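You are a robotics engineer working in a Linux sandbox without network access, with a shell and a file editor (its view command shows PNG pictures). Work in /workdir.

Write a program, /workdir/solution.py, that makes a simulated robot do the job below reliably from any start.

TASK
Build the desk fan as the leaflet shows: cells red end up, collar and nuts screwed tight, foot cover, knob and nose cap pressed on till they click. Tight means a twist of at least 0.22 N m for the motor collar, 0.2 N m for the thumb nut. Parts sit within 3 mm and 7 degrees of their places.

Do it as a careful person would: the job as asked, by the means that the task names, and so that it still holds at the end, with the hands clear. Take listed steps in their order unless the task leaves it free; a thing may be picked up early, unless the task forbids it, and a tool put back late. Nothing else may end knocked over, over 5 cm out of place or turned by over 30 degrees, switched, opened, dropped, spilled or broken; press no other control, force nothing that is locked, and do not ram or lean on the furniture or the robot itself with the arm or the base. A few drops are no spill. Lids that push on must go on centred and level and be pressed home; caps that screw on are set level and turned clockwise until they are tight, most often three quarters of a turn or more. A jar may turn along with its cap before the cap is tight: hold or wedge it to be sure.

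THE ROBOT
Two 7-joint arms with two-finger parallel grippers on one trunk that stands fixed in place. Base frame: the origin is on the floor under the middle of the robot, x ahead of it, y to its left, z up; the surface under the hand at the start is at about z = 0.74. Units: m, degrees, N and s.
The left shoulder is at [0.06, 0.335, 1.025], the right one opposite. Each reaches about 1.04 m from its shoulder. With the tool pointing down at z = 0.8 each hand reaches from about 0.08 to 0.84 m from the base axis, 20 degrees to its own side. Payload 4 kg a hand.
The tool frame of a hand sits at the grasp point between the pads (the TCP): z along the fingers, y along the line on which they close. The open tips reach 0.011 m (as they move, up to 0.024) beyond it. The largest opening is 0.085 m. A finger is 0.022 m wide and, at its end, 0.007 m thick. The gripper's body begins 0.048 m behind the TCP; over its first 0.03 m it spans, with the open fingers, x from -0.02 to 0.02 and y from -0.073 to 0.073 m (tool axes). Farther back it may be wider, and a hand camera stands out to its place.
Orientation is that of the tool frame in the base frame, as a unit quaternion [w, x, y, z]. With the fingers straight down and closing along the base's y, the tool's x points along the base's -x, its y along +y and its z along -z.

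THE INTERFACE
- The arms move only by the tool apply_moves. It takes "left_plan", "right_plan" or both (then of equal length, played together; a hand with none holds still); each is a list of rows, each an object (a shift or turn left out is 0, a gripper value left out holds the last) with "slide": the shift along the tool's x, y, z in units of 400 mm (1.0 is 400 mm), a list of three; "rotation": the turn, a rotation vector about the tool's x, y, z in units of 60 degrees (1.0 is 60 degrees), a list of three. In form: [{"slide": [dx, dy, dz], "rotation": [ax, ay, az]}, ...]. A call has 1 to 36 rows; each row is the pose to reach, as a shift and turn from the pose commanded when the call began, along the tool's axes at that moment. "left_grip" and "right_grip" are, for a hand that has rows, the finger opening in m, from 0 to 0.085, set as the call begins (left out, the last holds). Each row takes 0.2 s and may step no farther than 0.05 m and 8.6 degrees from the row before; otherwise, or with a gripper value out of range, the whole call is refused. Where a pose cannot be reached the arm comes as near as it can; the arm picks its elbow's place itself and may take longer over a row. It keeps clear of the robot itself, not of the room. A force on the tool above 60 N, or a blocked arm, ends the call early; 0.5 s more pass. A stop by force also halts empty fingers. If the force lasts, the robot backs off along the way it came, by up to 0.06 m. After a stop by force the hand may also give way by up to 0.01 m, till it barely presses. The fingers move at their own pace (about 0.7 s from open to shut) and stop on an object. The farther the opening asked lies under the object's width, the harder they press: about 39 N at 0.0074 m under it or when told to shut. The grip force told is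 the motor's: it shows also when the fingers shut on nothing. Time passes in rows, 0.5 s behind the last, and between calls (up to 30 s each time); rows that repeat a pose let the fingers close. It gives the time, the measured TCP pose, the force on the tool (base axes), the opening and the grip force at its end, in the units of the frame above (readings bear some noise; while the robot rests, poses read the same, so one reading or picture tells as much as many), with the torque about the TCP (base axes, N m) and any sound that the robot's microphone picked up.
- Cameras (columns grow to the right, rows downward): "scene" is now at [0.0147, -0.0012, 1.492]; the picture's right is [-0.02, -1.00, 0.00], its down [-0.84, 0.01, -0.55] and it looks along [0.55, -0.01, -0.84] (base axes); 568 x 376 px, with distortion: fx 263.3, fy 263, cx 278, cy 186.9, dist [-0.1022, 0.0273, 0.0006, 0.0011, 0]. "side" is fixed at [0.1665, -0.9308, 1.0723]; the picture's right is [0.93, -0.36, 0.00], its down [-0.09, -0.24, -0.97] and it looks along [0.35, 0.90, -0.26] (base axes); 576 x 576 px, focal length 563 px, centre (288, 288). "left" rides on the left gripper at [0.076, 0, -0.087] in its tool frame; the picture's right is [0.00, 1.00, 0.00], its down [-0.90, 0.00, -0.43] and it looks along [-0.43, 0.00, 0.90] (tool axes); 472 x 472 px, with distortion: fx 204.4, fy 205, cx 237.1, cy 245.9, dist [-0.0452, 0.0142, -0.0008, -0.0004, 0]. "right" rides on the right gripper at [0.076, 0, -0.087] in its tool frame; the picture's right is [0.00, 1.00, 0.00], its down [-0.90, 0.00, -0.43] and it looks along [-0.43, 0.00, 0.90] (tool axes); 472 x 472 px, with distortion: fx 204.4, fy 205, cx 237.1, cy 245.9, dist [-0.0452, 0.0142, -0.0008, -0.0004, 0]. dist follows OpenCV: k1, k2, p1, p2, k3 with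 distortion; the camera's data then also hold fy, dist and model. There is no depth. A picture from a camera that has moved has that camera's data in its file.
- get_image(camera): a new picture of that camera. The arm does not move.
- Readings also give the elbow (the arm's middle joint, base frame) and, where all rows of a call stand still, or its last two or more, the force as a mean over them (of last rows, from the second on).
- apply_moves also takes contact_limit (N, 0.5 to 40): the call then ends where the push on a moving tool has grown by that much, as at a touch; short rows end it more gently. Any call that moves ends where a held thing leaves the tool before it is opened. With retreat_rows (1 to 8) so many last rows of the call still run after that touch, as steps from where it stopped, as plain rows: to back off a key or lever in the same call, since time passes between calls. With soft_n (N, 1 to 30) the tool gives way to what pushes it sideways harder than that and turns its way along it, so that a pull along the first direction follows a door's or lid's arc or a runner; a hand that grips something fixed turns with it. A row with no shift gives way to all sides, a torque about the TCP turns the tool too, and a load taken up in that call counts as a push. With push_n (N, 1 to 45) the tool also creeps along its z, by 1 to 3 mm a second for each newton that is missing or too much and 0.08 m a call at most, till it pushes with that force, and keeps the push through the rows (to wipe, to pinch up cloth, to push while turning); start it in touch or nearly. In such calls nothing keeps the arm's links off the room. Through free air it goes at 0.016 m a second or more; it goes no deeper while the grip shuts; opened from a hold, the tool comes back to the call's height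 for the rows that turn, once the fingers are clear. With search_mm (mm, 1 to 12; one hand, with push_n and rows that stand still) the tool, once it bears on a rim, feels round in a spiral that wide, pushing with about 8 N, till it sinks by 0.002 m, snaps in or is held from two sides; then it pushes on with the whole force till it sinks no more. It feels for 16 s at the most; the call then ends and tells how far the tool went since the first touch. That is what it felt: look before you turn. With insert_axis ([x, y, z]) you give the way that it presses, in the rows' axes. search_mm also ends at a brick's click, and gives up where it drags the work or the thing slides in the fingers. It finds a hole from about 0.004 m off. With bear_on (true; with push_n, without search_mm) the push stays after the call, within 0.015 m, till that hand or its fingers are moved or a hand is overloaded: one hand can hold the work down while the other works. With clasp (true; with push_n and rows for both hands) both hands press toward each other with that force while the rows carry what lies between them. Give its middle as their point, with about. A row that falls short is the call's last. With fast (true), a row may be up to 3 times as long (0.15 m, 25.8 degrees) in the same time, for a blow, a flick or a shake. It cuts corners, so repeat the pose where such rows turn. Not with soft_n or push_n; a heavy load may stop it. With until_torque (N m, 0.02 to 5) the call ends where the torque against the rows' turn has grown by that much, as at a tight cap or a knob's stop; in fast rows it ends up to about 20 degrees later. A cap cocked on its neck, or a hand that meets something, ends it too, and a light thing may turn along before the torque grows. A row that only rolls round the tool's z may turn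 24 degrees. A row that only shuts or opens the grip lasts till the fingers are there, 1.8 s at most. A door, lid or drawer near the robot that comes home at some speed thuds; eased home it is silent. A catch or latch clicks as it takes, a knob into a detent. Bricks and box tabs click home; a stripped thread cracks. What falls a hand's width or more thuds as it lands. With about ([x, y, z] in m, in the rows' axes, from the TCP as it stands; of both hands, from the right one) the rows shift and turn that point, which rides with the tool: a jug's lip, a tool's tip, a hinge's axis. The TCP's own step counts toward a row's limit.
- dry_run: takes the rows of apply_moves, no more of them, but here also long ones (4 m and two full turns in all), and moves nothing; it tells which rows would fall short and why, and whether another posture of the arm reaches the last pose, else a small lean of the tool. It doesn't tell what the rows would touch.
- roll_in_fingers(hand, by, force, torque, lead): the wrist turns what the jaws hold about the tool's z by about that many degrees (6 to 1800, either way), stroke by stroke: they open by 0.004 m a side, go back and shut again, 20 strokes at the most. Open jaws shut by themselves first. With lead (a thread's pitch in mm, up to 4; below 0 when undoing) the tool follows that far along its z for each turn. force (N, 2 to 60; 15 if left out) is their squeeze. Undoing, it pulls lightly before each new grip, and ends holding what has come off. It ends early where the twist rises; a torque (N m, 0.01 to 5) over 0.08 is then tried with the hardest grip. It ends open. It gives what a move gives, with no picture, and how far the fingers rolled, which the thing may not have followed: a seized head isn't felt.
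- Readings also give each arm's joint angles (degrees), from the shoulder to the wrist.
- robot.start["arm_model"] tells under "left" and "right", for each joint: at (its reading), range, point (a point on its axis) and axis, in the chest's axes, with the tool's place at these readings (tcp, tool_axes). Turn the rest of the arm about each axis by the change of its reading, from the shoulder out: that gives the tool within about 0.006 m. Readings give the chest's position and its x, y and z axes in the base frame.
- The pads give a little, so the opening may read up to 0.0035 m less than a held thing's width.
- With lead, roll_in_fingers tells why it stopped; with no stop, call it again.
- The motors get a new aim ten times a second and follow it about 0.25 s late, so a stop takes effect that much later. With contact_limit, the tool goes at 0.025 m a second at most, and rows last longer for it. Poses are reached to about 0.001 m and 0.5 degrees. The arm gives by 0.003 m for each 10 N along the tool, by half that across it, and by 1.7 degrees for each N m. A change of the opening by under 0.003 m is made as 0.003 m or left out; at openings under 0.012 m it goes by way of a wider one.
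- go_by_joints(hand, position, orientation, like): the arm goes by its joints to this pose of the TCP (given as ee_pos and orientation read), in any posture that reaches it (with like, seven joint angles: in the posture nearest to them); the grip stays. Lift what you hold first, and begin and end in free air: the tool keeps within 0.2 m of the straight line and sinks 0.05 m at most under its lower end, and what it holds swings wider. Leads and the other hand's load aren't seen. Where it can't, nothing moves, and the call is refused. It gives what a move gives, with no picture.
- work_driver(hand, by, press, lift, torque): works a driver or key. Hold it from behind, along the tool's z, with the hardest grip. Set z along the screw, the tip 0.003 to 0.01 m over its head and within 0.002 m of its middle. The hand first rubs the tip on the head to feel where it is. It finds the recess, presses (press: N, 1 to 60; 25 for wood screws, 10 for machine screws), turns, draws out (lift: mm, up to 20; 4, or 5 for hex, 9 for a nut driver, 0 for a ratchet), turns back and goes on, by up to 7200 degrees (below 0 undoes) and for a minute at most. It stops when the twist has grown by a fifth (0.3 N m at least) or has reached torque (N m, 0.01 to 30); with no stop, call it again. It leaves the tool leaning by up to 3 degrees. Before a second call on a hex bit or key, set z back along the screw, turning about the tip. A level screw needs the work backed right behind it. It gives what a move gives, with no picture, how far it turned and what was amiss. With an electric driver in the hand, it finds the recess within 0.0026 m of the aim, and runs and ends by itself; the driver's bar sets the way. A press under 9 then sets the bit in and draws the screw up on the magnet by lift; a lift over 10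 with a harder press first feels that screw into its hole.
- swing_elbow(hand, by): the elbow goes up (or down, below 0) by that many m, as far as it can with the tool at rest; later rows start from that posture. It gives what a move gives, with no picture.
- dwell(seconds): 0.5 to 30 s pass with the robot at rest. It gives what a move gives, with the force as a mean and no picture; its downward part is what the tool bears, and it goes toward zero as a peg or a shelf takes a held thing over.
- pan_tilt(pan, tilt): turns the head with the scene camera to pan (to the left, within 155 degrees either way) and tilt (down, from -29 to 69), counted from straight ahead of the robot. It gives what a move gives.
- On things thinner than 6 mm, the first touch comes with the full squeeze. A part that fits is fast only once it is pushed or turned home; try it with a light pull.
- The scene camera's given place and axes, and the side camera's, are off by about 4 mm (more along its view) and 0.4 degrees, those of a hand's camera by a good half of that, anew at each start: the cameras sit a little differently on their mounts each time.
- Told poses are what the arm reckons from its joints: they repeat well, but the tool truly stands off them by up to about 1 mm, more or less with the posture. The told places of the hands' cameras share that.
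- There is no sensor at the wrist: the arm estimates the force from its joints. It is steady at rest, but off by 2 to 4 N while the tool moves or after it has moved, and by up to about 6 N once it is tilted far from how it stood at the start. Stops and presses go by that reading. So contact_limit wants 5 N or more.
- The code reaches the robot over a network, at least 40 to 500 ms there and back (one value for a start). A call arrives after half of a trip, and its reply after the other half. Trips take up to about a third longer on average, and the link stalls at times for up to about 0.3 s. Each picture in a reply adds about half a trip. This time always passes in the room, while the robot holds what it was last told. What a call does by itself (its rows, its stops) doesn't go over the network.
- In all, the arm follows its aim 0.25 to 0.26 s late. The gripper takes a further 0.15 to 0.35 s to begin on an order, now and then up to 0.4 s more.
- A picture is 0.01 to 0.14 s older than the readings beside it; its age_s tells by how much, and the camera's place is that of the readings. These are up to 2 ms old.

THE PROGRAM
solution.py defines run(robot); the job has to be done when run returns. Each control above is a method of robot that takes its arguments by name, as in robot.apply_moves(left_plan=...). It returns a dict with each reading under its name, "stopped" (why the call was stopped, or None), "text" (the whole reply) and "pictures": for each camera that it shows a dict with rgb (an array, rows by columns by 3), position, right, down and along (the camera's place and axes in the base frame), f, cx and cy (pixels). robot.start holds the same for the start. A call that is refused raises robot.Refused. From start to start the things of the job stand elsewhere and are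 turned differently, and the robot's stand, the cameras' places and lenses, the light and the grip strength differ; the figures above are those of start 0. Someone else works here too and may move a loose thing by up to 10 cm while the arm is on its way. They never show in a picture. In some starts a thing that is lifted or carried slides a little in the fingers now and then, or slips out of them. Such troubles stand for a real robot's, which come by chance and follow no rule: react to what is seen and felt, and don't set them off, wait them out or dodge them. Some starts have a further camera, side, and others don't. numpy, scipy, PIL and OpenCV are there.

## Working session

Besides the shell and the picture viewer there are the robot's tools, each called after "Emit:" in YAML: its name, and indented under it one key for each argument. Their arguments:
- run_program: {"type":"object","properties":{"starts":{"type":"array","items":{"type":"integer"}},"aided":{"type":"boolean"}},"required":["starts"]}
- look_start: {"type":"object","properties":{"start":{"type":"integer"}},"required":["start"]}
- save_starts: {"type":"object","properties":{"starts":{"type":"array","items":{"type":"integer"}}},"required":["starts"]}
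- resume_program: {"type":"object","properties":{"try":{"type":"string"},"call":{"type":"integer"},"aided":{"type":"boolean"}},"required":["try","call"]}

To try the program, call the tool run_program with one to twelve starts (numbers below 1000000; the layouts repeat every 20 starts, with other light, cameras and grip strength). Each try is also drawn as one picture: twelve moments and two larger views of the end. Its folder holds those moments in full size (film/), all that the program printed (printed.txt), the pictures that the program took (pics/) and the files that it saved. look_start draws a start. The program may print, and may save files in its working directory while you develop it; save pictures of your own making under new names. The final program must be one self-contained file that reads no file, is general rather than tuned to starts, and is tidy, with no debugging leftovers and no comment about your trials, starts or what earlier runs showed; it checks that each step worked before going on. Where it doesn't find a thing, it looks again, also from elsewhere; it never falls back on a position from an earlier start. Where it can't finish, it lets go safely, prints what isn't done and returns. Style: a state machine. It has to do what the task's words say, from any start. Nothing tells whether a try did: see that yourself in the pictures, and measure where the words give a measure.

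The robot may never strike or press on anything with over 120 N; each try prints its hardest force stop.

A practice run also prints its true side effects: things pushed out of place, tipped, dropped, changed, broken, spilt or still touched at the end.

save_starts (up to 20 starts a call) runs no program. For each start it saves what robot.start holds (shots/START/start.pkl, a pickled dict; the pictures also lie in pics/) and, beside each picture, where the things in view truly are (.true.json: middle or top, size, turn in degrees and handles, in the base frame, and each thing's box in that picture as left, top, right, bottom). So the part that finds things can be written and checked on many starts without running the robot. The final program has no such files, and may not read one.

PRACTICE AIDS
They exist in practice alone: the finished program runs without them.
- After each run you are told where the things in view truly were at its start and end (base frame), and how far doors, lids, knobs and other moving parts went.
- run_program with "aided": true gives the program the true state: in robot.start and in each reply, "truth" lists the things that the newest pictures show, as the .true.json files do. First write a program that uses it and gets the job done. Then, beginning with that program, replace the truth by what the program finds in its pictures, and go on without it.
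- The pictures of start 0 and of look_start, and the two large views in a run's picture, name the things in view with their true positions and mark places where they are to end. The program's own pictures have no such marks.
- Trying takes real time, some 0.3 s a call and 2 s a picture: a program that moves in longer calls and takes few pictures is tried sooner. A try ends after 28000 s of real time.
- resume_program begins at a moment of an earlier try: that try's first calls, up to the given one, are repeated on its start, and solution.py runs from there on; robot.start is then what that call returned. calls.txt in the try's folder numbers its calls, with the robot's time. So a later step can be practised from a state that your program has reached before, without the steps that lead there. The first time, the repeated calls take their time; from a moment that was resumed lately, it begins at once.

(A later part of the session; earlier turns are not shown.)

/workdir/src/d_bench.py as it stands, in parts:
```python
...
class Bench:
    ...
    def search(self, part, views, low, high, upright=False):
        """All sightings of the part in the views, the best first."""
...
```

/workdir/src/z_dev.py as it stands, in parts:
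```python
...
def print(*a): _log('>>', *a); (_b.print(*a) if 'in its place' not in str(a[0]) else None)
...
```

Emit:
run_program:
  starts: [1,4,5,6,8,9,11,12,13,14,15,16]
  aided: true

```text
start 1: the program ran to its end; ended at 7318 s after 3237 calls; force stops 0; side effects: none; picture: runs/021_start1/film.png
truly, at the start (base frame, m): desk fan motor middle [0.574, -0.31, 0.772], turned -93.0 degrees; blue cell middle [0.64, -0.446, 0.776], turned -86.0 degrees; blue cell middle [0.639, -0.514, 0.776], turned -94.0 degrees; speed switch middle [0.642, -0.38, 0.784], turned -92.0 degrees; white fan rotor middle [0.444, 0.117, 0.75], turned -114.0 degrees; fan drum middle [0.624, 0.117, 0.768], turned -97.0 degrees; front guard middle [0.517, 0.305, 0.747], turned 3.0 degrees; orange bush middle [0.501, -0.309, 0.748], turned -89.0 degrees; orange bush middle [0.502, -0.373, 0.748], turned -87.0 degrees; orange bush middle [0.5, -0.441, 0.748], turned -92.0 degrees; orange bush middle [0.496, -0.511, 0.748], turned -92.0 degrees; motor collar middle [0.643, -0.308, 0.751], turned -92.0 degrees; foot cover middle [0.77, 0.33, 0.76], turned -146.0 degrees; speed knob middle [0.57, -0.442, 0.751], turned -97.0 degrees; nose cap middle [0.573, -0.379, 0.75], turned -86.0 degrees; thumb nut middle [0.433, -0.308, 0.75], turned -86.0 degrees
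truly, at the end (base frame, m): desk fan motor middle [0.609, -0.115, 0.785], turned -73.0 degrees; blue cell middle [0.501, -0.138, 0.803], turned 4.0 degrees; blue cell middle [0.508, -0.066, 0.797], turned -13.0 degrees; speed switch middle [0.505, -0.101, 0.807], turned -96.0 degrees; white fan rotor middle [0.609, -0.114, 0.794], turned -124.0 degrees; fan drum middle [0.609, -0.114, 0.793], turned -97.0 degrees; front guard middle [0.61, -0.111, 0.828], turned -6.0 degrees; orange bush middle [0.676, -0.059, 0.821], turned -67.0 degrees; orange bush middle [0.557, -0.046, 0.824], turned -65.0 degrees; orange bush middle [0.545, -0.163, 0.834], turned -69.0 degrees; orange bush middle [0.662, -0.177, 0.831], turned -68.0 degrees; motor collar middle [0.608, -0.116, 0.774], turned -141.0 degrees; foot cover middle [0.505, -0.102, 0.802], turned -96.0 degrees; speed knob middle [0.506, -0.099, 0.844], turned -57.0 degrees; nose cap middle [0.609, -0.113, 0.811], turned -62.0 degrees; thumb nut middle [0.557, -0.045, 0.835], turned -101.0 degrees
The cell has slid in the fingers.
The foot cover has slid in the fingers.
The front guard has slipped out of the fingers.
The thumb nut has slipped out of the fingers.
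The thumb nut seems to lie where the fingers cannot take it.
Giving up: the thumb nut does not go into its place
Not done: thumb nut
real 27385s

start 4: the program did not end by itself; ended at 7206 s after 6098 calls; force stops 0; side effects: desk nut3 is still touched; picture: runs/021_start4/film.png
truly, at the start (base frame, m): desk fan motor middle [0.586, -0.273, 0.772], turned -98.0 degrees; blue cell middle [0.639, -0.414, 0.776], turned -91.0 degrees; blue cell middle [0.632, -0.482, 0.776], turned -99.0 degrees; speed switch middle [0.647, -0.349, 0.784], turned -97.0 degrees; white fan rotor middle [0.396, 0.082, 0.75], turned 20.0 degrees; fan drum middle [0.659, 0.116, 0.768], turned 19.0 degrees; front guard middle [0.457, 0.277, 0.747], turned 88.0 degrees; orange bush middle [0.512, -0.266, 0.748], turned -94.0 degrees; orange bush middle [0.508, -0.33, 0.748], turned -92.0 degrees; orange bush middle [0.5, -0.397, 0.748], turned -97.0 degrees; orange bush middle [0.49, -0.467, 0.748], turned -97.0 degrees; motor collar middle [0.654, -0.277, 0.751], turned -97.0 degrees; foot cover middle [0.769, 0.304, 0.76], turned 110.0 degrees; speed knob middle [0.569, -0.405, 0.751], turned -102.0 degrees; nose cap middle [0.578, -0.342, 0.75], turned -91.0 degrees; thumb nut middle [0.445, -0.259, 0.75], turned -91.0 degrees
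truly, at the end (base frame, m): desk fan motor middle [0.61, -0.089, 0.778], turned -82.0 degrees; blue cell middle [0.505, -0.054, 0.79], turned -15.0 degrees; blue cell middle [0.505, -0.126, 0.79], turned -8.0 degrees; speed switch middle [0.504, -0.09, 0.798], turned -90.0 degrees; white fan rotor middle [0.61, -0.089, 0.787], turned 6.0 degrees; fan drum middle [0.61, -0.089, 0.786], turned 0.0 degrees; front guard middle [0.61, -0.089, 0.821], turned 90.0 degrees; orange bush middle [0.67, -0.148, 0.821], turned -94.0 degrees; orange bush middle [0.551, -0.149, 0.821], turned -76.0 degrees; orange bush middle [0.669, -0.029, 0.821], turned -50.0 degrees; orange bush middle [0.55, -0.03, 0.821], turned -50.0 degrees; motor collar middle [0.61, -0.089, 0.767], turned -152.0 degrees; foot cover middle [0.505, -0.09, 0.793], turned 90.0 degrees; speed knob middle [0.504, -0.09, 0.835], turned -56.0 degrees; nose cap middle [0.61, -0.089, 0.805], turned -61.0 degrees; thumb nut middle [0.445, -0.259, 0.75], turned -91.0 degrees
The foot cover has slid in the fingers.
Blocked: the arm fell short

start 5: the program ran to its end; ended at 834 s after 374 calls; force stops 0; side effects: none; picture: runs/021_start5/film.png
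truly, at the start (base frame, m): desk fan motor middle [0.579, -0.246, 0.772], turned -84.0 degrees; blue cell middle [0.666, -0.369, 0.776], turned -76.0 degrees; blue cell middle [0.676, -0.436, 0.776], turned -85.0 degrees; speed switch middle [0.657, -0.304, 0.784], turned -83.0 degrees; white fan rotor middle [0.469, 0.157, 0.75], turned -107.0 degrees; fan drum middle [0.649, 0.169, 0.768], turned -87.0 degrees; front guard middle [0.503, 0.34, 0.747], turned -90.0 degrees; orange bush middle [0.506, -0.257, 0.748], turned -79.0 degrees; orange bush middle [0.518, -0.32, 0.748], turned -78.0 degrees; orange bush middle [0.527, -0.387, 0.748], turned -82.0 degrees; orange bush middle [0.535, -0.457, 0.748], turned -82.0 degrees; motor collar middle [0.646, -0.233, 0.751], turned -83.0 degrees; foot cover middle [0.662, 0.337, 0.76], turned -147.0 degrees; speed knob middle [0.596, -0.377, 0.751], turned -87.0 degrees; nose cap middle [0.589, -0.314, 0.75], turned -77.0 degrees; thumb nut middle [0.439, -0.267, 0.75], turned -76.0 degrees
truly, at the end (base frame, m): desk fan motor middle [0.61, -0.04, 0.778], turned -72.0 degrees; blue cell middle [0.506, -0.003, 0.79], turned -2.0 degrees; blue cell middle [0.505, -0.075, 0.79], turned 4.0 degrees; speed switch middle [0.506, -0.039, 0.798], turned -91.0 degrees; white fan rotor middle [0.469, 0.157, 0.75], turned -107.0 degrees; fan drum middle [0.649, 0.169, 0.768], turned -87.0 degrees; front guard middle [0.503, 0.34, 0.747], turned -90.0 degrees; orange bush middle [0.506, -0.257, 0.748], turned -79.0 degrees; orange bush middle [0.518, -0.32, 0.748], turned -78.0 degrees; orange bush middle [0.527, -0.387, 0.748], turned -82.0 degrees; orange bush middle [0.535, -0.457, 0.748], turned -82.0 degrees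; motor collar middle [0.61, -0.04, 0.767], turned -41.0 degrees; foot cover middle [0.689, 0.341, 0.76], turned -120.0 degrees; speed knob middle [0.596, -0.377, 0.751], turned -87.0 degrees; nose cap middle [0.589, -0.314, 0.75], turned -77.0 degrees; thumb nut middle [0.439, -0.267, 0.75], turned -76.0 degrees
Giving up: the foot cover does not go into its place
Not done: foot cover, speed knob, rotor, nose cap, drum, front guard, bush, bush, bush, bush, thumb nut, thumb nut, thumb nut, thumb nut
real 1073s

start 6: the program ran to its end; ended at 1829 s after 806 calls; force stops 0; side effects: none; picture: runs/021_start6/film.png
truly, at the start (base frame, m): desk fan motor middle [0.673, -0.26, 0.772], turned -89.0 degrees; blue cell middle [0.748, -0.391, 0.776], turned -82.0 degrees; blue cell middle [0.751, -0.459, 0.776], turned -90.0 degrees; speed switch middle [0.745, -0.325, 0.784], turned -88.0 degrees; white fan rotor middle [0.482, 0.105, 0.75], turned 125.0 degrees; fan drum middle [0.745, 0.107, 0.768], turned -105.0 degrees; front guard middle [0.522, 0.301, 0.747], turned -20.0 degrees; orange bush middle [0.6, -0.264, 0.748], turned -85.0 degrees; orange bush middle [0.605, -0.328, 0.748], turned -84.0 degrees; orange bush middle [0.608, -0.395, 0.748], turned -88.0 degrees; orange bush middle [0.609, -0.466, 0.748], turned -88.0 degrees; motor collar middle [0.741, -0.253, 0.751], turned -89.0 degrees; foot cover middle [0.765, 0.275, 0.76], turned 89.0 degrees; speed knob middle [0.677, -0.392, 0.751], turned -93.0 degrees; nose cap middle [0.676, -0.329, 0.75], turned -82.0 degrees; thumb nut middle [0.532, -0.268, 0.75], turned -82.0 degrees
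truly, at the end (base frame, m): desk fan motor middle [0.66, -0.09, 0.778], turned -75.0 degrees; blue cell middle [0.556, -0.053, 0.79], turned -7.0 degrees; blue cell middle [0.555, -0.125, 0.79], turned -1.0 degrees; speed switch middle [0.555, -0.09, 0.798], turned -90.0 degrees; white fan rotor middle [0.66, -0.09, 0.787], turned 129.0 degrees; fan drum middle [0.661, -0.09, 0.786], turned -90.0 degrees; front guard middle [0.66, -0.09, 0.821], turned 0.0 degrees; orange bush middle [0.719, -0.15, 0.821], turned -70.0 degrees; orange bush middle [0.6, -0.149, 0.821], turned -69.0 degrees; orange bush middle [0.72, -0.031, 0.821], turned -58.0 degrees; orange bush middle [0.601, -0.03, 0.821], turned -42.0 degrees; motor collar middle [0.66, -0.09, 0.767], turned -151.0 degrees; foot cover middle [0.555, -0.089, 0.793], turned 89.0 degrees; speed knob middle [0.555, -0.09, 0.835], turned -63.0 degrees; nose cap middle [0.66, -0.09, 0.805], turned -68.0 degrees; thumb nut middle [0.72, -0.031, 0.831], turned -112.0 degrees
The foot cover has slid in the fingers.
Blocked: the hand leans on something
The foot cover has slid in the fingers.
The fan is built.
real 4088s

start 8: the program ran to its end; ended at 5901 s after 3070 calls; force stops 0; side effects: none; picture: runs/021_start8/film.png
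truly, at the start (base frame, m): desk fan motor middle [0.612, -0.373, 0.772], turned -101.0 degrees; blue cell middle [0.659, -0.516, 0.776], turned -93.0 degrees; blue cell middle [0.649, -0.583, 0.776], turned -102.0 degrees; speed switch middle [0.67, -0.451, 0.784], turned -100.0 degrees; white fan rotor middle [0.484, 0.046, 0.75], turned 107.0 degrees; fan drum middle [0.662, 0.102, 0.768], turned -100.0 degrees; front guard middle [0.456, 0.26, 0.747], turned 16.0 degrees; orange bush middle [0.539, -0.363, 0.748], turned -96.0 degrees; orange bush middle [0.532, -0.426, 0.748], turned -95.0 degrees; orange bush middle [0.521, -0.493, 0.748], turned -99.0 degrees; orange bush middle [0.508, -0.562, 0.748], turned -99.0 degrees; motor collar middle [0.68, -0.38, 0.751], turned -100.0 degrees; foot cover middle [0.718, 0.262, 0.76], turned -10.0 degrees; speed knob middle [0.59, -0.504, 0.751], turned -104.0 degrees; nose cap middle [0.601, -0.441, 0.75], turned -94.0 degrees; thumb nut middle [0.472, -0.353, 0.75], turned -93.0 degrees
truly, at the end (base frame, m): desk fan motor middle [0.602, -0.192, 0.788], turned -40.0 degrees; blue cell middle [0.547, -0.288, 0.801], turned 31.0 degrees; blue cell middle [0.499, -0.234, 0.8], turned 31.0 degrees; speed switch middle [0.523, -0.261, 0.808], turned -49.0 degrees; white fan rotor middle [0.602, -0.192, 0.797], turned 151.0 degrees; fan drum middle [0.601, -0.192, 0.796], turned -49.0 degrees; front guard middle [0.602, -0.192, 0.831], turned 41.0 degrees; orange bush middle [0.685, -0.198, 0.831], turned -38.0 degrees; orange bush middle [0.607, -0.108, 0.831], turned -14.0 degrees; orange bush middle [0.518, -0.187, 0.831], turned -13.0 degrees; orange bush middle [0.596, -0.276, 0.831], turned -92.0 degrees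; motor collar middle [0.602, -0.192, 0.777], turned -108.0 degrees; foot cover middle [0.523, -0.261, 0.803], turned -49.0 degrees; speed knob middle [0.523, -0.261, 0.845], turned -19.0 degrees; nose cap middle [0.602, -0.192, 0.815], turned -18.0 degrees; thumb nut middle [0.472, -0.353, 0.75], turned -93.0 degrees
The motor collar has slipped out of the fingers.
The foot cover has slid in the fingers.
The thumb nut has slipped out of the fingers.
The thumb nut has slipped out of the fingers.
The thumb nut has slipped out of the fingers.
The thumb nut has slipped out of the fingers.
Blocked: the hand leans on something
Blocked: the hand leans on something
Blocked: the hand leans on something
Blocked: the hand leans on something
Blocked: the hand leans on something
Giving up: the thumb nut does not go into its place
Not done: thumb nut, thumb nut
real 21308s

start 9: the program ran to its end; ended at 1177 s after 680 calls; force stops 0; side effects: none; picture: runs/021_start9/film.png
truly, at the start (base frame, m): desk fan motor middle [0.533, -0.402, 0.772], turned -81.0 degrees; blue cell middle [0.627, -0.521, 0.776], turned -73.0 degrees; blue cell middle [0.64, -0.588, 0.776], turned -82.0 degrees; speed switch middle [0.615, -0.456, 0.784], turned -80.0 degrees; white fan rotor middle [0.439, 0.015, 0.75], turned 11.0 degrees; fan drum middle [0.623, 0.013, 0.768], turned -86.0 degrees; front guard middle [0.514, 0.203, 0.747], turned 95.0 degrees; orange bush middle [0.462, -0.418, 0.748], turned -76.0 degrees; orange bush middle [0.477, -0.48, 0.748], turned -75.0 degrees; orange bush middle [0.489, -0.546, 0.748], turned -79.0 degrees; orange bush middle [0.501, -0.616, 0.748], turned -79.0 degrees; motor collar middle [0.6, -0.386, 0.751], turned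 -80.0 degrees; foot cover middle [0.714, 0.179, 0.76], turned -48.0 degrees; speed knob middle [0.557, -0.533, 0.751], turned -84.0 degrees; nose cap middle [0.547, -0.47, 0.75], turned -74.0 degrees; thumb nut middle [0.395, -0.431, 0.75], turned -73.0 degrees
truly, at the end (base frame, m): desk fan motor middle [0.562, -0.19, 0.782], turned -75.0 degrees; blue cell middle [0.627, -0.521, 0.776], turned -73.0 degrees; blue cell middle [0.64, -0.588, 0.776], turned -82.0 degrees; speed switch middle [0.458, -0.192, 0.821], turned -92.0 degrees; white fan rotor middle [0.439, 0.015, 0.75], turned 11.0 degrees; fan drum middle [0.623, 0.013, 0.768], turned -86.0 degrees; front guard middle [0.514, 0.203, 0.747], turned 95.0 degrees; orange bush middle [0.462, -0.418, 0.748], turned -76.0 degrees; orange bush middle [0.477, -0.48, 0.748], turned -75.0 degrees; orange bush middle [0.489, -0.546, 0.748], turned -79.0 degrees; orange bush middle [0.501, -0.616, 0.748], turned -79.0 degrees; motor collar middle [0.561, -0.19, 0.771], turned -112.0 degrees; foot cover middle [0.714, 0.179, 0.76], turned -48.0 degrees; speed knob middle [0.557, -0.533, 0.751], turned -84.0 degrees; nose cap middle [0.547, -0.47, 0.75], turned -74.0 degrees; thumb nut middle [0.395, -0.431, 0.75], turned -73.0 degrees
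The motor collar has slipped out of the fingers.
Blocked: the hand leans on something
Blocked: the hand leans on something
Blocked: the hand leans on something
Blocked: the hand leans on something
Blocked: the hand leans on something
Blocked: the hand leans on something
Blocked: the hand leans on something
Giving up: the speed switch does not go into its place
Not done: speed switch, cell, cell, foot cover, speed knob, rotor, nose cap, drum, front guard, bush, bush, bush, bush, thumb nut, thumb nut, thumb nut, thumb nut
real 1619s

start 11: the program ran to its end; ended at 2321 s after 969 calls; force stops 0; side effects: none; picture: runs/021_start11/film.png
truly, at the start (base frame, m): desk fan motor middle [0.653, -0.165, 0.772], turned -100.0 degrees; blue cell middle [0.703, -0.307, 0.776], turned -92.0 degrees; blue cell middle [0.694, -0.375, 0.776], turned -101.0 degrees; speed switch middle [0.713, -0.242, 0.784], turned -99.0 degrees; white fan rotor middle [0.495, 0.209, 0.75], turned 2.0 degrees; fan drum middle [0.709, 0.208, 0.768], turned -85.0 degrees; front guard middle [0.596, 0.381, 0.747], turned -91.0 degrees; orange bush middle [0.581, -0.155, 0.748], turned -95.0 degrees; orange bush middle [0.574, -0.219, 0.748], turned -94.0 degrees; orange bush middle [0.564, -0.286, 0.748], turned -98.0 degrees; orange bush middle [0.552, -0.356, 0.748], turned -98.0 degrees; motor collar middle [0.721, -0.171, 0.751], turned -99.0 degrees; foot cover middle [0.875, 0.366, 0.76], turned -132.0 degrees; speed knob middle [0.633, -0.296, 0.751], turned -104.0 degrees; nose cap middle [0.644, -0.233, 0.75], turned -93.0 degrees; thumb nut middle [0.513, -0.147, 0.75], turned -92.0 degrees
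truly, at the end (base frame, m): desk fan motor middle [0.63, -0.185, 0.782], turned -157.0 degrees; blue cell middle [0.562, -0.098, 0.797], turned -83.0 degrees; blue cell middle [0.63, -0.075, 0.8], turned -105.0 degrees; speed switch middle [0.595, -0.087, 0.806], turned -161.0 degrees; white fan rotor middle [0.63, -0.186, 0.791], turned -85.0 degrees; fan drum middle [0.63, -0.186, 0.79], turned -161.0 degrees; front guard middle [0.629, -0.187, 0.825], turned -161.0 degrees; orange bush middle [0.666, -0.112, 0.83], turned -160.0 degrees; orange bush middle [0.592, -0.263, 0.819], turned -138.0 degrees; orange bush middle [0.705, -0.224, 0.825], turned -142.0 degrees; orange bush middle [0.553, -0.151, 0.824], turned -130.0 degrees; motor collar middle [0.631, -0.185, 0.771], turned 145.0 degrees; foot cover middle [0.596, -0.087, 0.801], turned 19.0 degrees; speed knob middle [0.594, -0.089, 0.843], turned -145.0 degrees; nose cap middle [0.629, -0.186, 0.809], turned -149.0 degrees; thumb nut middle [0.513, -0.147, 0.75], turned -92.0 degrees
The foot cover has slid in the fingers.
The thumb nut has slipped out of the fingers.
Blocked: stopped in row 4 (right hand): the held thing left the tool; the commanded pose is now the measured one
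The thumb nut has slipped out of the fingers.
Blocked: stopped in row 5 (right hand): the held thing left the tool; the commanded pose is now the measured one
The thumb nut has slipped out of the fingers.
The thumb nut has slipped out of the fingers.
Blocked: stopped in row 3 (right hand): the held thing left the tool; the commanded pose is now the measured one
Blocked: stopped in row 8 (right hand): the arm was blocked (hand on something outside); the commanded pose is now the measured one
Giving up: the thumb nut does not go into its place
Not done: thumb nut, thumb nut, thumb nut
real 6110s

start 12: the program ran to its end; ended at 1562 s after 677 calls; force stops 0; side effects: none; picture: runs/021_start12/film.png
truly, at the start (base frame, m): desk fan motor middle [0.491, -0.313, 0.772], turned -83.0 degrees; blue cell middle [0.58, -0.435, 0.776], turned -75.0 degrees; blue cell middle [0.591, -0.502, 0.776], turned -84.0 degrees; speed switch middle [0.57, -0.37, 0.784], turned -82.0 degrees; white fan rotor middle [0.353, 0.052, 0.75], turned -92.0 degrees; fan drum middle [0.516, 0.068, 0.768], turned -91.0 degrees; front guard middle [0.452, 0.246, 0.747], turned -9.0 degrees; orange bush middle [0.418, -0.326, 0.748], turned -78.0 degrees; orange bush middle [0.431, -0.388, 0.748], turned -77.0 degrees; orange bush middle [0.442, -0.455, 0.748], turned -81.0 degrees; orange bush middle [0.451, -0.525, 0.748], turned -81.0 degrees; motor collar middle [0.558, -0.299, 0.751], turned -82.0 degrees; foot cover middle [0.672, 0.16, 0.76], turned -154.0 degrees; speed knob middle [0.51, -0.444, 0.751], turned -86.0 degrees; nose cap middle [0.502, -0.381, 0.75], turned -76.0 degrees; thumb nut middle [0.352, -0.337, 0.75], turned -75.0 degrees
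truly, at the end (base frame, m): desk fan motor middle [0.51, -0.14, 0.778], turned -49.0 degrees; blue cell middle [0.405, -0.104, 0.79], turned 14.0 degrees; blue cell middle [0.405, -0.176, 0.79], turned 5.0 degrees; speed switch middle [0.405, -0.14, 0.798], turned -90.0 degrees; white fan rotor middle [0.51, -0.14, 0.787], turned -93.0 degrees; fan drum middle [0.51, -0.14, 0.786], turned -90.0 degrees; front guard middle [0.51, -0.14, 0.821], turned -90.0 degrees; orange bush middle [0.45, -0.2, 0.821], turned -59.0 degrees; orange bush middle [0.569, -0.201, 0.821], turned -44.0 degrees; orange bush middle [0.57, -0.081, 0.821], turned -29.0 degrees; orange bush middle [0.451, -0.081, 0.821], turned -31.0 degrees; motor collar middle [0.51, -0.14, 0.767], turned -152.0 degrees; foot cover middle [0.405, -0.14, 0.793], turned -91.0 degrees; speed knob middle [0.405, -0.14, 0.835], turned -42.0 degrees; nose cap middle [0.51, -0.14, 0.805], turned -46.0 degrees; thumb nut middle [0.451, -0.08, 0.831], turned -108.0 degrees
The fan is built.
real 3637s

start 13: the program ran to its end; ended at 1657 s after 695 calls; force stops 0; side effects: none; picture: runs/021_start13/film.png
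truly, at the start (base frame, m): desk fan motor middle [0.599, -0.352, 0.772], turned -89.0 degrees; blue cell middle [0.675, -0.483, 0.776], turned -81.0 degrees; blue cell middle [0.679, -0.551, 0.776], turned -90.0 degrees; speed switch middle [0.672, -0.417, 0.784], turned -88.0 degrees; white fan rotor middle [0.475, 0.001, 0.75], turned 81.0 degrees; fan drum middle [0.66, 0.007, 0.768], turned -100.0 degrees; front guard middle [0.464, 0.197, 0.747], turned -83.0 degrees; orange bush middle [0.526, -0.357, 0.748], turned -84.0 degrees; orange bush middle [0.532, -0.421, 0.748], turned -83.0 degrees; orange bush middle [0.535, -0.488, 0.748], turned -87.0 degrees; orange bush middle [0.537, -0.559, 0.748], turned -87.0 degrees; motor collar middle [0.667, -0.345, 0.751], turned -88.0 degrees; foot cover middle [0.744, 0.182, 0.76], turned 0.0 degrees; speed knob middle [0.605, -0.485, 0.751], turned -93.0 degrees; nose cap middle [0.603, -0.421, 0.75], turned -82.0 degrees; thumb nut middle [0.459, -0.361, 0.75], turned -81.0 degrees
truly, at the end (base frame, m): desk fan motor middle [0.61, -0.191, 0.778], turned -75.0 degrees; blue cell middle [0.505, -0.154, 0.79], turned 9.0 degrees; blue cell middle [0.505, -0.226, 0.79], turned -1.0 degrees; speed switch middle [0.505, -0.19, 0.798], turned -90.0 degrees; white fan rotor middle [0.61, -0.191, 0.787], turned 74.0 degrees; fan drum middle [0.61, -0.19, 0.786], turned -90.0 degrees; front guard middle [0.61, -0.191, 0.821], turned -90.0 degrees; orange bush middle [0.55, -0.249, 0.821], turned -68.0 degrees; orange bush middle [0.67, -0.131, 0.821], turned -47.0 degrees; orange bush middle [0.551, -0.13, 0.821], turned -32.0 degrees; orange bush middle [0.669, -0.25, 0.821], turned -48.0 degrees; motor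 collar middle [0.61, -0.19, 0.767], turned -45.0 degrees; foot cover middle [0.505, -0.189, 0.793], turned -91.0 degrees; speed knob middle [0.505, -0.19, 0.835], turned -63.0 degrees; nose cap middle [0.61, -0.191, 0.805], turned -52.0 degrees; thumb nut middle [0.55, -0.249, 0.831], turned -121.0 degrees
The foot cover has slid in the fingers.
The fan is built.
real 3622s

start 14: the program ran to its end; ended at 1064 s after 459 calls; force stops 14, the hardest at 77 N; side effects: none; picture: runs/021_start14/film.png
truly, at the start (base frame, m): desk fan motor middle [0.644, -0.326, 0.772], turned -99.0 degrees; blue cell middle [0.697, -0.468, 0.776], turned -91.0 degrees; blue cell middle [0.689, -0.535, 0.776], turned -100.0 degrees; speed switch middle [0.705, -0.403, 0.784], turned -98.0 degrees; white fan rotor middle [0.456, 0.039, 0.75], turned -133.0 degrees; fan drum middle [0.718, 0.062, 0.768], turned 89.0 degrees; front guard middle [0.537, 0.236, 0.747], turned -99.0 degrees; orange bush middle [0.571, -0.319, 0.748], turned -94.0 degrees; orange bush middle [0.566, -0.382, 0.748], turned -93.0 degrees; orange bush middle [0.558, -0.45, 0.748], turned -97.0 degrees; orange bush middle [0.547, -0.52, 0.748], turned -97.0 degrees; motor collar middle [0.712, -0.331, 0.751], turned -98.0 degrees; foot cover middle [0.875, 0.233, 0.76], turned 26.0 degrees; speed knob middle [0.627, -0.458, 0.751], turned -102.0 degrees; nose cap middle [0.636, -0.395, 0.75], turned -92.0 degrees; thumb nut middle [0.504, -0.312, 0.75], turned -91.0 degrees
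truly, at the end (base frame, m): desk fan motor middle [0.58, 0.087, 0.775], turned -38.0 degrees; blue cell middle [0.484, 0.03, 0.787], turned 41.0 degrees; blue cell middle [0.539, -0.016, 0.79], turned 39.0 degrees; speed switch middle [0.511, 0.008, 0.796], turned -40.0 degrees; white fan rotor middle [0.58, 0.087, 0.785], turned -98.0 degrees; fan drum middle [0.579, 0.087, 0.783], turned 140.0 degrees; front guard middle [0.578, 0.095, 0.819], turned -35.0 degrees; orange bush middle [0.571, -0.319, 0.748], turned -94.0 degrees; orange bush middle [0.566, -0.382, 0.748], turned -93.0 degrees; orange bush middle [0.558, -0.449, 0.748], turned -97.0 degrees; orange bush middle [0.547, -0.519, 0.748], turned -97.0 degrees; motor collar middle [0.58, 0.086, 0.764], turned -104.0 degrees; foot cover middle [0.512, 0.007, 0.79], turned -40.0 degrees; speed knob middle [0.51, 0.009, 0.833], turned -23.0 degrees; nose cap middle [0.579, 0.087, 0.802], turned -27.0 degrees; thumb nut middle [0.504, -0.311, 0.75], turned -91.0 degrees
The cell has slid in the fingers.
The cell has slid in the fingers.
The foot cover has slipped out of the fingers.
The foot cover has slid in the fingers.
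Blocked: stopped in row 18 (right hand): the force on the tool passed its limit at 72 N (the readings are from after the stop); the commanded pose is now the measured one
Blocked: stopped in row 7 (right hand): the force on the tool passed its limit at 76 N (the readings are from after the stop); the commanded pose is now the measured one
Blocked: stopped in row 7 (right hand): the force on the tool passed its limit at 73 N (the readings are from after the stop); the commanded pose is now the measured one
Blocked: stopped in row 7 (right hand): the force on the tool passed its limit at 77 N (the readings are from after the stop); the commanded pose is now the measured one
Blocked: stopped in row 7 (right hand): the force on the tool passed its limit at 74 N (the readings are from after the stop); the commanded pose is now the measured one
Blocked: stopped in row 7 (right hand): the force on the tool passed its limit at 73 N (the readings are from after the stop); the commanded pose is now the measured one
Blocked: stopped in row 7 (right hand): the force on the tool passed its limit at 72 N (the readings are from after the stop); the commanded pose is now the measured one
Blocked: stopped in row 7 (right hand): the force on the tool passed its limit at 71 N (the readings are from after the stop); the commanded pose is now the measured one
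Blocked: stopped in row 7 (right hand): the force on the tool passed its limit at 71 N (the readings are from after the stop); the commanded pose is now the measured one
Blocked: stopped in row 7 (right hand): the force on the tool passed its limit at 74 N (the readings are from after the stop); the commanded pose is now the measured one
Blocked: stopped in row 7 (right hand): the force on the tool passed its limit at 72 N (the readings are from after the stop); the commanded pose is now the measured one
Blocked: stopped in row 7 (right hand): the force on the tool passed its limit at 69 N (the readings are from after the stop); the commanded pose is now the measured one
Giving up: the front guard does not go into its place
Not done: front guard, bush, bush, bush, bush, thumb nut, thumb nut, thumb nut, thumb nut
real 1670s

start 15: the program ran to its end; ended at 2456 s after 1215 calls; force stops 0; side effects: desk frame on the floor; desk motor on the floor; desk collar on the floor; desk cell1 on the floor; desk cell2 on the floor; desk switch on the floor; picture: runs/021_start15/film.png
truly, at the start (base frame, m): desk fan motor middle [0.713, -0.236, 0.772], turned -80.0 degrees; blue cell middle [0.808, -0.354, 0.776], turned -73.0 degrees; blue cell middle [0.822, -0.42, 0.776], turned -81.0 degrees; speed switch middle [0.795, -0.289, 0.784], turned -79.0 degrees; white fan rotor middle [0.583, 0.147, 0.75], turned -92.0 degrees; fan drum middle [0.775, 0.174, 0.768], turned -88.0 degrees; front guard middle [0.564, 0.317, 0.747], turned -97.0 degrees; orange bush middle [0.641, -0.253, 0.748], turned -76.0 degrees; orange bush middle [0.657, -0.314, 0.748], turned -74.0 degrees; orange bush middle [0.67, -0.381, 0.748], turned -78.0 degrees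; orange bush middle [0.683, -0.45, 0.748], turned -78.0 degrees; motor collar middle [0.779, -0.219, 0.751], turned -79.0 degrees; foot cover middle [0.751, 0.347, 0.76], turned 61.0 degrees; speed knob middle [0.738, -0.367, 0.751], turned -84.0 degrees; nose cap middle [0.727, -0.304, 0.75], turned -73.0 degrees; thumb nut middle [0.575, -0.267, 0.75], turned -73.0 degrees
truly, at the end (base frame, m): desk fan motor middle [0.689, -0.469, 0.032], turned -127.0 degrees; blue cell middle [0.644, -0.368, 0.044], turned -36.0 degrees; blue cell middle [0.591, -0.417, 0.044], turned 166.0 degrees; speed switch middle [0.617, -0.393, 0.052], turned -137.0 degrees; white fan rotor middle [0.689, -0.469, 0.041], turned -147.0 degrees; fan drum middle [0.688, -0.47, 0.04], turned -137.0 degrees; front guard middle [0.688, -0.47, 0.075], turned -137.0 degrees; orange bush middle [0.941, -1.18, 0.007], turned -37.0 degrees; orange bush middle [0.686, -0.553, 0.075], turned 160.0 degrees; orange bush middle [0.575, -0.693, 0.004], turned 16.0 degrees; orange bush middle [0.691, -0.386, 0.075], turned -75.0 degrees; motor collar middle [0.689, -0.469, 0.021], turned -180.0 degrees; foot cover middle [0.617, -0.393, 0.047], turned -137.0 degrees; speed knob middle [0.617, -0.393, 0.089], turned -101.0 degrees; nose cap middle [0.689, -0.469, 0.059], turned -87.0 degrees; thumb nut middle [0.575, -0.267, 0.75], turned -73.0 degrees
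The foot cover has slid in the fingers.
The foot cover has slid in the fingers.
The front guard has slipped out of the fingers.
The thumb nut has slipped out of the fingers.
The thumb nut has slipped out of the fingers.
Blocked: stopped in row 13 (right hand): the held thing left the tool; the commanded pose is now the measured one
Giving up: the thumb nut does not go into its place
Not done: thumb nut, thumb nut, thumb nut, thumb nut
real 6481s

start 16: the program ran to its end; ended at 3277 s after 1677 calls; force stops 0; side effects: none; picture: runs/021_start16/film.png
truly, at the start (base frame, m): desk fan motor middle [0.641, -0.377, 0.772], turned -98.0 degrees; blue cell middle [0.696, -0.518, 0.776], turned -90.0 degrees; blue cell middle [0.689, -0.586, 0.776], turned -99.0 degrees; speed switch middle [0.703, -0.453, 0.784], turned -97.0 degrees; white fan rotor middle [0.519, 0.005, 0.75], turned -85.0 degrees; fan drum middle [0.688, 0.009, 0.768], turned -91.0 degrees; front guard middle [0.559, 0.194, 0.747], turned -12.0 degrees; orange bush middle [0.568, -0.371, 0.748], turned -93.0 degrees; orange bush middle [0.564, -0.435, 0.748], turned -92.0 degrees; orange bush middle [0.557, -0.502, 0.748], turned -96.0 degrees; orange bush middle [0.547, -0.572, 0.748], turned -96.0 degrees; motor collar middle [0.71, -0.381, 0.751], turned -97.0 degrees; foot cover middle [0.742, 0.163, 0.76], turned -162.0 degrees; speed knob middle [0.626, -0.509, 0.751], turned -102.0 degrees; nose cap middle [0.634, -0.446, 0.75], turned -91.0 degrees; thumb nut middle [0.501, -0.364, 0.75], turned -90.0 degrees
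truly, at the end (base frame, m): desk fan motor middle [0.66, -0.19, 0.778], turned -86.0 degrees; blue cell middle [0.555, -0.225, 0.79], turned -2.0 degrees; blue cell middle [0.556, -0.153, 0.79], turned -11.0 degrees; speed switch middle [0.555, -0.189, 0.798], turned -90.0 degrees; white fan rotor middle [0.66, -0.19, 0.787], turned -106.0 degrees; fan drum middle [0.665, -0.185, 0.786], turned -85.0 degrees; front guard middle [0.659, -0.19, 0.821], turned -1.0 degrees; orange bush middle [0.718, -0.251, 0.821], turned -80.0 degrees; orange bush middle [0.601, -0.13, 0.821], turned -106.0 degrees; orange bush middle [0.72, -0.132, 0.821], turned -47.0 degrees; orange bush middle [0.599, -0.249, 0.821], turned -48.0 degrees; motor collar middle [0.66, -0.191, 0.767], turned -142.0 degrees; foot cover middle [0.555, -0.19, 0.793], turned 89.0 degrees; speed knob middle [0.555, -0.189, 0.835], turned -72.0 degrees; nose cap middle [0.66, -0.19, 0.805], turned -62.0 degrees; thumb nut middle [0.72, -0.132, 0.831], turned -122.0 degrees
The foot cover has slid in the fingers.
The foot cover has slid in the fingers.
The fan is built.
real 10196s
```

```bash
cd /workdir
cat > lg.py <<'E'
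# lg.py RUN from_pattern_or_call [nlines] : compact log
import sys,re
L=open(f'/workdir/runs/{sys.argv[1]}/log.txt').read().split('\n'); a=sys.argv[2]; n=int(sys.argv[3]) if len(sys.argv)>3 else 40
i=next(k for k,l in enumerate(L) if (a.isdigit() and (m:=re.search(r'#(\d+)',l)) and int(m.group(1))>=int(a)) or (not a.isdigit() and re.search(a,l)))
i=max(0,i-(int(sys.argv[4]) if len(sys.argv)>4 else 0))
for l in L[i:i+n]:
    l=re.sub(r' +',' ',l).replace('[ ','[').replace(' ]',']').replace("{'contact_limit': ",'{c').replace('the force on the tool changed by as much as was asked','touch').replace('the torque grew by the amount asked','torque')
    l=re.sub(r' r=\d+','',l); l=re.sub(r' T \[[^]]*\]','',l) if 'until' not in l else l
    l=re.sub(r"(push \d+: clicks \d) \[('[^']*').*('[^']*', '[^']*')\]",r'\1 \2..\3',l)
    print(l[:int(sys.argv[5]) if len(sys.argv)>5 else 210])
E
python lg.py 021_start9 'LOOK motor collar' 60; grep -c . /tmp/mc1.txt; grep -c FAIL /tmp/mc1.txt; grep FAIL /tmp/mc1.txt
```

```text
LOOK motor collar #58 t=146 
 locate motor collar [600. -386.4 744.8] t0.3 y-0 c0.86 e0.63 n255 h0 m0.54 TRUTH d=[0. -0.4 0.8] tilt 0 yaw -80.0 z [0.744, 0.759]
MAKE_PLAN motor collar #62 t=152 
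 plan 0.9s right seat 0 cost 0.5 w48 tip [0. 0. 6.5] | lean 0 tw -25 op 62 fall 0.0 c 0.0 [600. -386.4 744.8] t0.3 y150 | lean 0 tw -1 op 62 fall 0.0 c 0.0 [560.4 -190.6 760.8] t0.0 y-165
PICK motor collar #62 t=152 
 still True [599.9 -386.5 744.7] t0.3 y150 c0.83 e0.52 n151 h0 m0.43 TRUTH d=[-0. -0.5 0.7] tilt 0 yaw -80.0 z [0.744, 0.759]
 #65 4 {c8} [600.3 -386.7 772.4] w 0.0624 F [0.4, 0.4, 0.5] 
 load [-0.1 0.6 19.8] [0.2 0. -0.] w 0.0476 [0.35 146.] TRUTH d=[-0. -0.7 0.7] tilt 0 yaw -80.0 z [0.744, 0.759]
CARRY motor collar #68 t=161 
 load [-0.7 1. 19.8] [0.3 -0. -0.] w 0.0476 [0.46 145.] TRUTH d=[0.3 -0.4 0.4] tilt 0 yaw -35.0 z [0.78, 0.795]
 base [560.2 -190.5 740.9] 0.28 [0.72 606.]
INSERT motor collar #70 t=166 
 #72 5 {c6} [560.7 -189.2 794.3] w 0.0476 F [0.7, -0.7, 1.4] row 4: touch
SCREW motor collar #72 t=169 gap 5.6
 twist 0.18 gap 4.9
 #91 32 {'until_torque': 0.5} [561.8 -190.1 793.9] w 0.0444 F [0.3, 2.8, -0.8] T [-0.2, 0.13, -0.18] row 23: torque
 twist 0.77 gap 5.2
 #97 2 {'until_torque': 0.5} [562.9 -191.8 793.9] w 0.0444 F [1.6, 0.7, -0.5] T [0.01, -0.28, -0.22] row 2: torque
 #101 2 {} [562. -191.4 800.6] w 0.0048 F [-1.0, -1.7, 6.1] row 2: the held thing left the tool
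DROPPED motor collar #101 t=257 
>> The motor collar has slipped out of the fingers.
BACK_OFF motor collar #101 t=257 
LOOK motor collar #102 t=258 
 search motor collar 5.6s: [562.4 -190. 767.] t1.7 y-90 c0.67 e0.47 n548 h0 m0.27
 locate motor collar [562.4 -190. 767.] t1.7 y-90 c0.68 e0.47 n548 h0 m0.32 TRUTH d=[0.2 0. 1.] tilt 3 yaw -64.0 z [0.764, 0.782]
MAKE_PLAN motor collar #112 t=273 
 plan 0.5s right seat 0 cost 0.1 w48 tip [0. 0. 2.] | lean 2 tw -16 op 62 fall 0.0 c 0.0 [562.4 -190. 767.] t1.7 y-180 | lean 0 tw -1 op 62 fall 0.0 c 0.0 [560.2 -190.5 760.9] t0.0 y-165
PICK motor collar #112 t=273 
 still True [562.7 -190. 766.7] t2.6 y-180 c0.69 e0.35 n146 h0 m0.24 TRUTH d=[0.4 0. 0.6] tilt 3 yaw -64.0 z [0.764, 0.782]
 #115 5 {c8} [562.1 -190.1 789.8] w 0.0624 F [-0.1, 2.1, 0.0] 
 load [-0.4 0.8 15.3] [-0. 0. 0.1] w 0.0476 [0.25 146.] TRUTH d=[0.3 -0.7 0.6] tilt 3 yaw -64.0 z [0.764, 0.782]
SCREW motor collar #117 t=285 gap 5.7
 #118 5 {'until_torque': 0.5} [561.9 -189.1 789.9] w 0.048 F [0.0, 1.9, 0.3] T [-0.01, 0.08, -0.18] row 2: torque
 twist 0.80 gap 5.8
 #124 2 {'until_torque': 0.5} [562.8 -190.2 789.9] w 0.0476 F [-0.7, 0.3, 0.0] T [-0.04, -0.1, 0.21] row 2: torque
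 twist 0.83 gap 5.6
RELEASE motor collar #129 t=298 gap 5.6
CHECK motor collar #130 t=300 
 check look [563.2 -190.5 766.7] t3.4 y135 c0.69 e0.57 n287 h0 m0.33 off [0.9 0.5 -0.9] TRUTH d=[-0.1 -1. 1.5] tilt 3 yaw -67.0 z [0.764, 0.782]
LOOK motor collar #135 t=307 
 search motor collar 8.9s: [563.2 -190.6 766.4] t2.8 y176 c0.70 e0.50 n551 h0 m0.29
 locate motor collar [563.2 -190.6 766.4] t2.8 y176 c0.68 e0.50 n551 h0 m0.34 TRUTH d=[0.9 -0.5 0.4] tilt 3 yaw -67.0 z [0.764, 0.782]
MAKE_PLAN motor collar #144 t=319 
 plan 0.5s right seat 0 cost 0.1 w48 tip [0. 0. 2.] | lean 3 tw -21 op 62 fall 0.0 c 0.1 [563.2 -190.6 766.4] t2.8 y176 | lean 0 tw -1 op 62 fall 0.0 c 0.0 [560.2 -190.5 760.9] t0.0 y-165
PICK motor collar #144 t=319 
 still True [563.2 -190.8 766.5] t2.9 y176 c0.69 e0.36 n146 h0 m0.25 TRUTH d=[0.9 -0.7 0.5] tilt 3 yaw -67.0 z [0.764, 0.782]
 #147 4 {c8} [561.6 -190.6 789.6] w 0.0624 F [0.3, 0.4, 0.5] 
 load [0.6 0.8 15.8] [-0.2 0.1 0.] w 0.048 [0.25 146.] TRUTH d=[0.8 -1.2 0.5] tilt 3 yaw -67.0 z [0.764, 0.782]
SCREW motor collar #149 t=335 gap 5.5
 #150 8 {'until_torque': 0.5} [561.1 -189.1 790.] w 0.048 F [-1.5, 2.9, 0.0] T [0.03, -0.19, -0.32] row 2: torque
 twist 0.85 gap 5.3
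 twist 0.69 gap 5.7
RELEASE motor collar #161 t=348 gap 5.7
CHECK motor collar #162 t=349 
 check look [564.6 -190. 768.5] t5.1 y135 c0.66 e0.47 n282 h0 m0.27 off [2.2 0.9 0.1] TRUTH d=[-2.1 -1. 2.4] tilt 3 yaw -69.0 z [0.764, 0.783]
LOOK motor collar #167 t=356 
 search motor collar 5.7s: [565. -190.1 766.6] t3.5 y-8 c0.66 e0.53 n547 h0 m0.30
 locate motor collar [565. -190.1 766.6] t3.5 y-8 c0.68 e0.53 n547 h0 m0.36 TRUTH d=[0.6 -0.1 0.6] tilt 3 yaw -69.0 z [0.764, 0.783]
MAKE_PLAN motor collar #176 t=369 
 plan 0.5s right seat 0 cost 0.1 w48 tip [0. 0. 2.] | lean 3 tw -21 op 62 fall 0.0 c 0.0 [565. -190.1 766.6] t3.5 y176 | lean 0 tw -1 op 62 fall 0.0 c 0.0 [560.2 -190.5 760.9] t0.0 y-165
60
8
6 1 [0.8 0.3] 83 FAIL none 2s
11 1 [0.82 0.36] -77 FAIL none 2s
16 1 [0.83 0.14] -100 FAIL none 2s
5 2 [0.69 0.29] 180 FAIL lX0/0 lX0/0 lX0/0 lX0/0 lX0/0 lX0/0 lX0/0 190s
10 2 [0.83 0.29] 88 FAIL none 2s
14 2 [0.94 0.25] 60 FAIL none 3s
11 3 [0.83 0.31] -78 FAIL none 3s
17 3 [0.8  0.34] -99 FAIL none 2s
```

```bash
cd /workdir; for s in 1 4 5 6 8 9 11 12 13 14 15 16; do echo -n "$s: "; awk '/^LOOK motor collar/{f=1} /^LOOK speed switch/{f=0} f' runs/021_start$s/log.txt | grep -E 'twist|SCREW|plan|DROPPED' | head -9 | sed -E 's/.*tip (\[[^]]*\]).*/\1/; s/SCREW.*#([0-9]+).*gap/#\1/; s/   twist //; s/ gap /@/' | tr -s ' ' | tr '\n' ' '; echo; done; sed -n 72,102p runs/021_start9/calls.txt | tr '\n' ';' | sed 's/ s apply_moves//g'
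```

```text
1: [0. 0. 6.5] #72 6.0 0.63@3.1 0.76@4.9 
4: [0. 0. 6.5] #74 6.0 0.43@2.5 0.62@2.2 
5: [0. 0. 2.] #72 5.9 0.42@2.9 0.60@2.4 
6: [0. 0. 2.] #85 5.8 0.21@5.0 0.14@4.1 0.60@2.4 0.38@2.2 
8: [0. 0. 6.5] #72 6.4 0.78@6.4 0.28@5.5 DROPPED motor collar #99 t=259 r=484  [0. 0. 2.] #115 0.0 0.79@-0.4 0.58@-0.6 
9: [0. 0. 6.5] #72 5.6 0.18@4.9 0.77@5.2 DROPPED motor collar #101 t=257 r=537  [0. 0. 2.] #117 5.7 0.80@5.8 0.83@5.6 
11: [0. 0. 2.] #82 5.6 0.76@1.7 0.39@1.7 
12: [0. 0. 2.] #72 5.7 0.91@1.9 0.49@2.6 
13: [0. 0. 2.] #76 5.3 0.08@2.8 0.10@1.8 0.71@1.7 0.94@1.2 
14: [0. 0. 2.] #72 5.0 0.70@1.3 0.85@0.8 
15: [-2.5 0. 6.8] #72 0.1 -0.02@-2.3 0.07@-2.6 0.46@-2.7 0.66@-2.1 
16: [0. 0. 2.] #72 6.1 0.82@2.9 0.43@3.4 
72 168.7;73 172.4;74 173.5;75 174.5;76 175.6;77 176.6;78 177.6;79 185.9;80 186.9;81 188.9;82 195.9;83 204.1;84 205.9;85 212.9;86 221.4;87 223.3;88 230.4;89 238.6;90 240.6;91 245.9;92 246.9;93 248.0;94 249.0;95 250.1;96 251.1;97 252.1;98 253.2;99 254.2;100 255.2;101 256.7;102 257.9;
```

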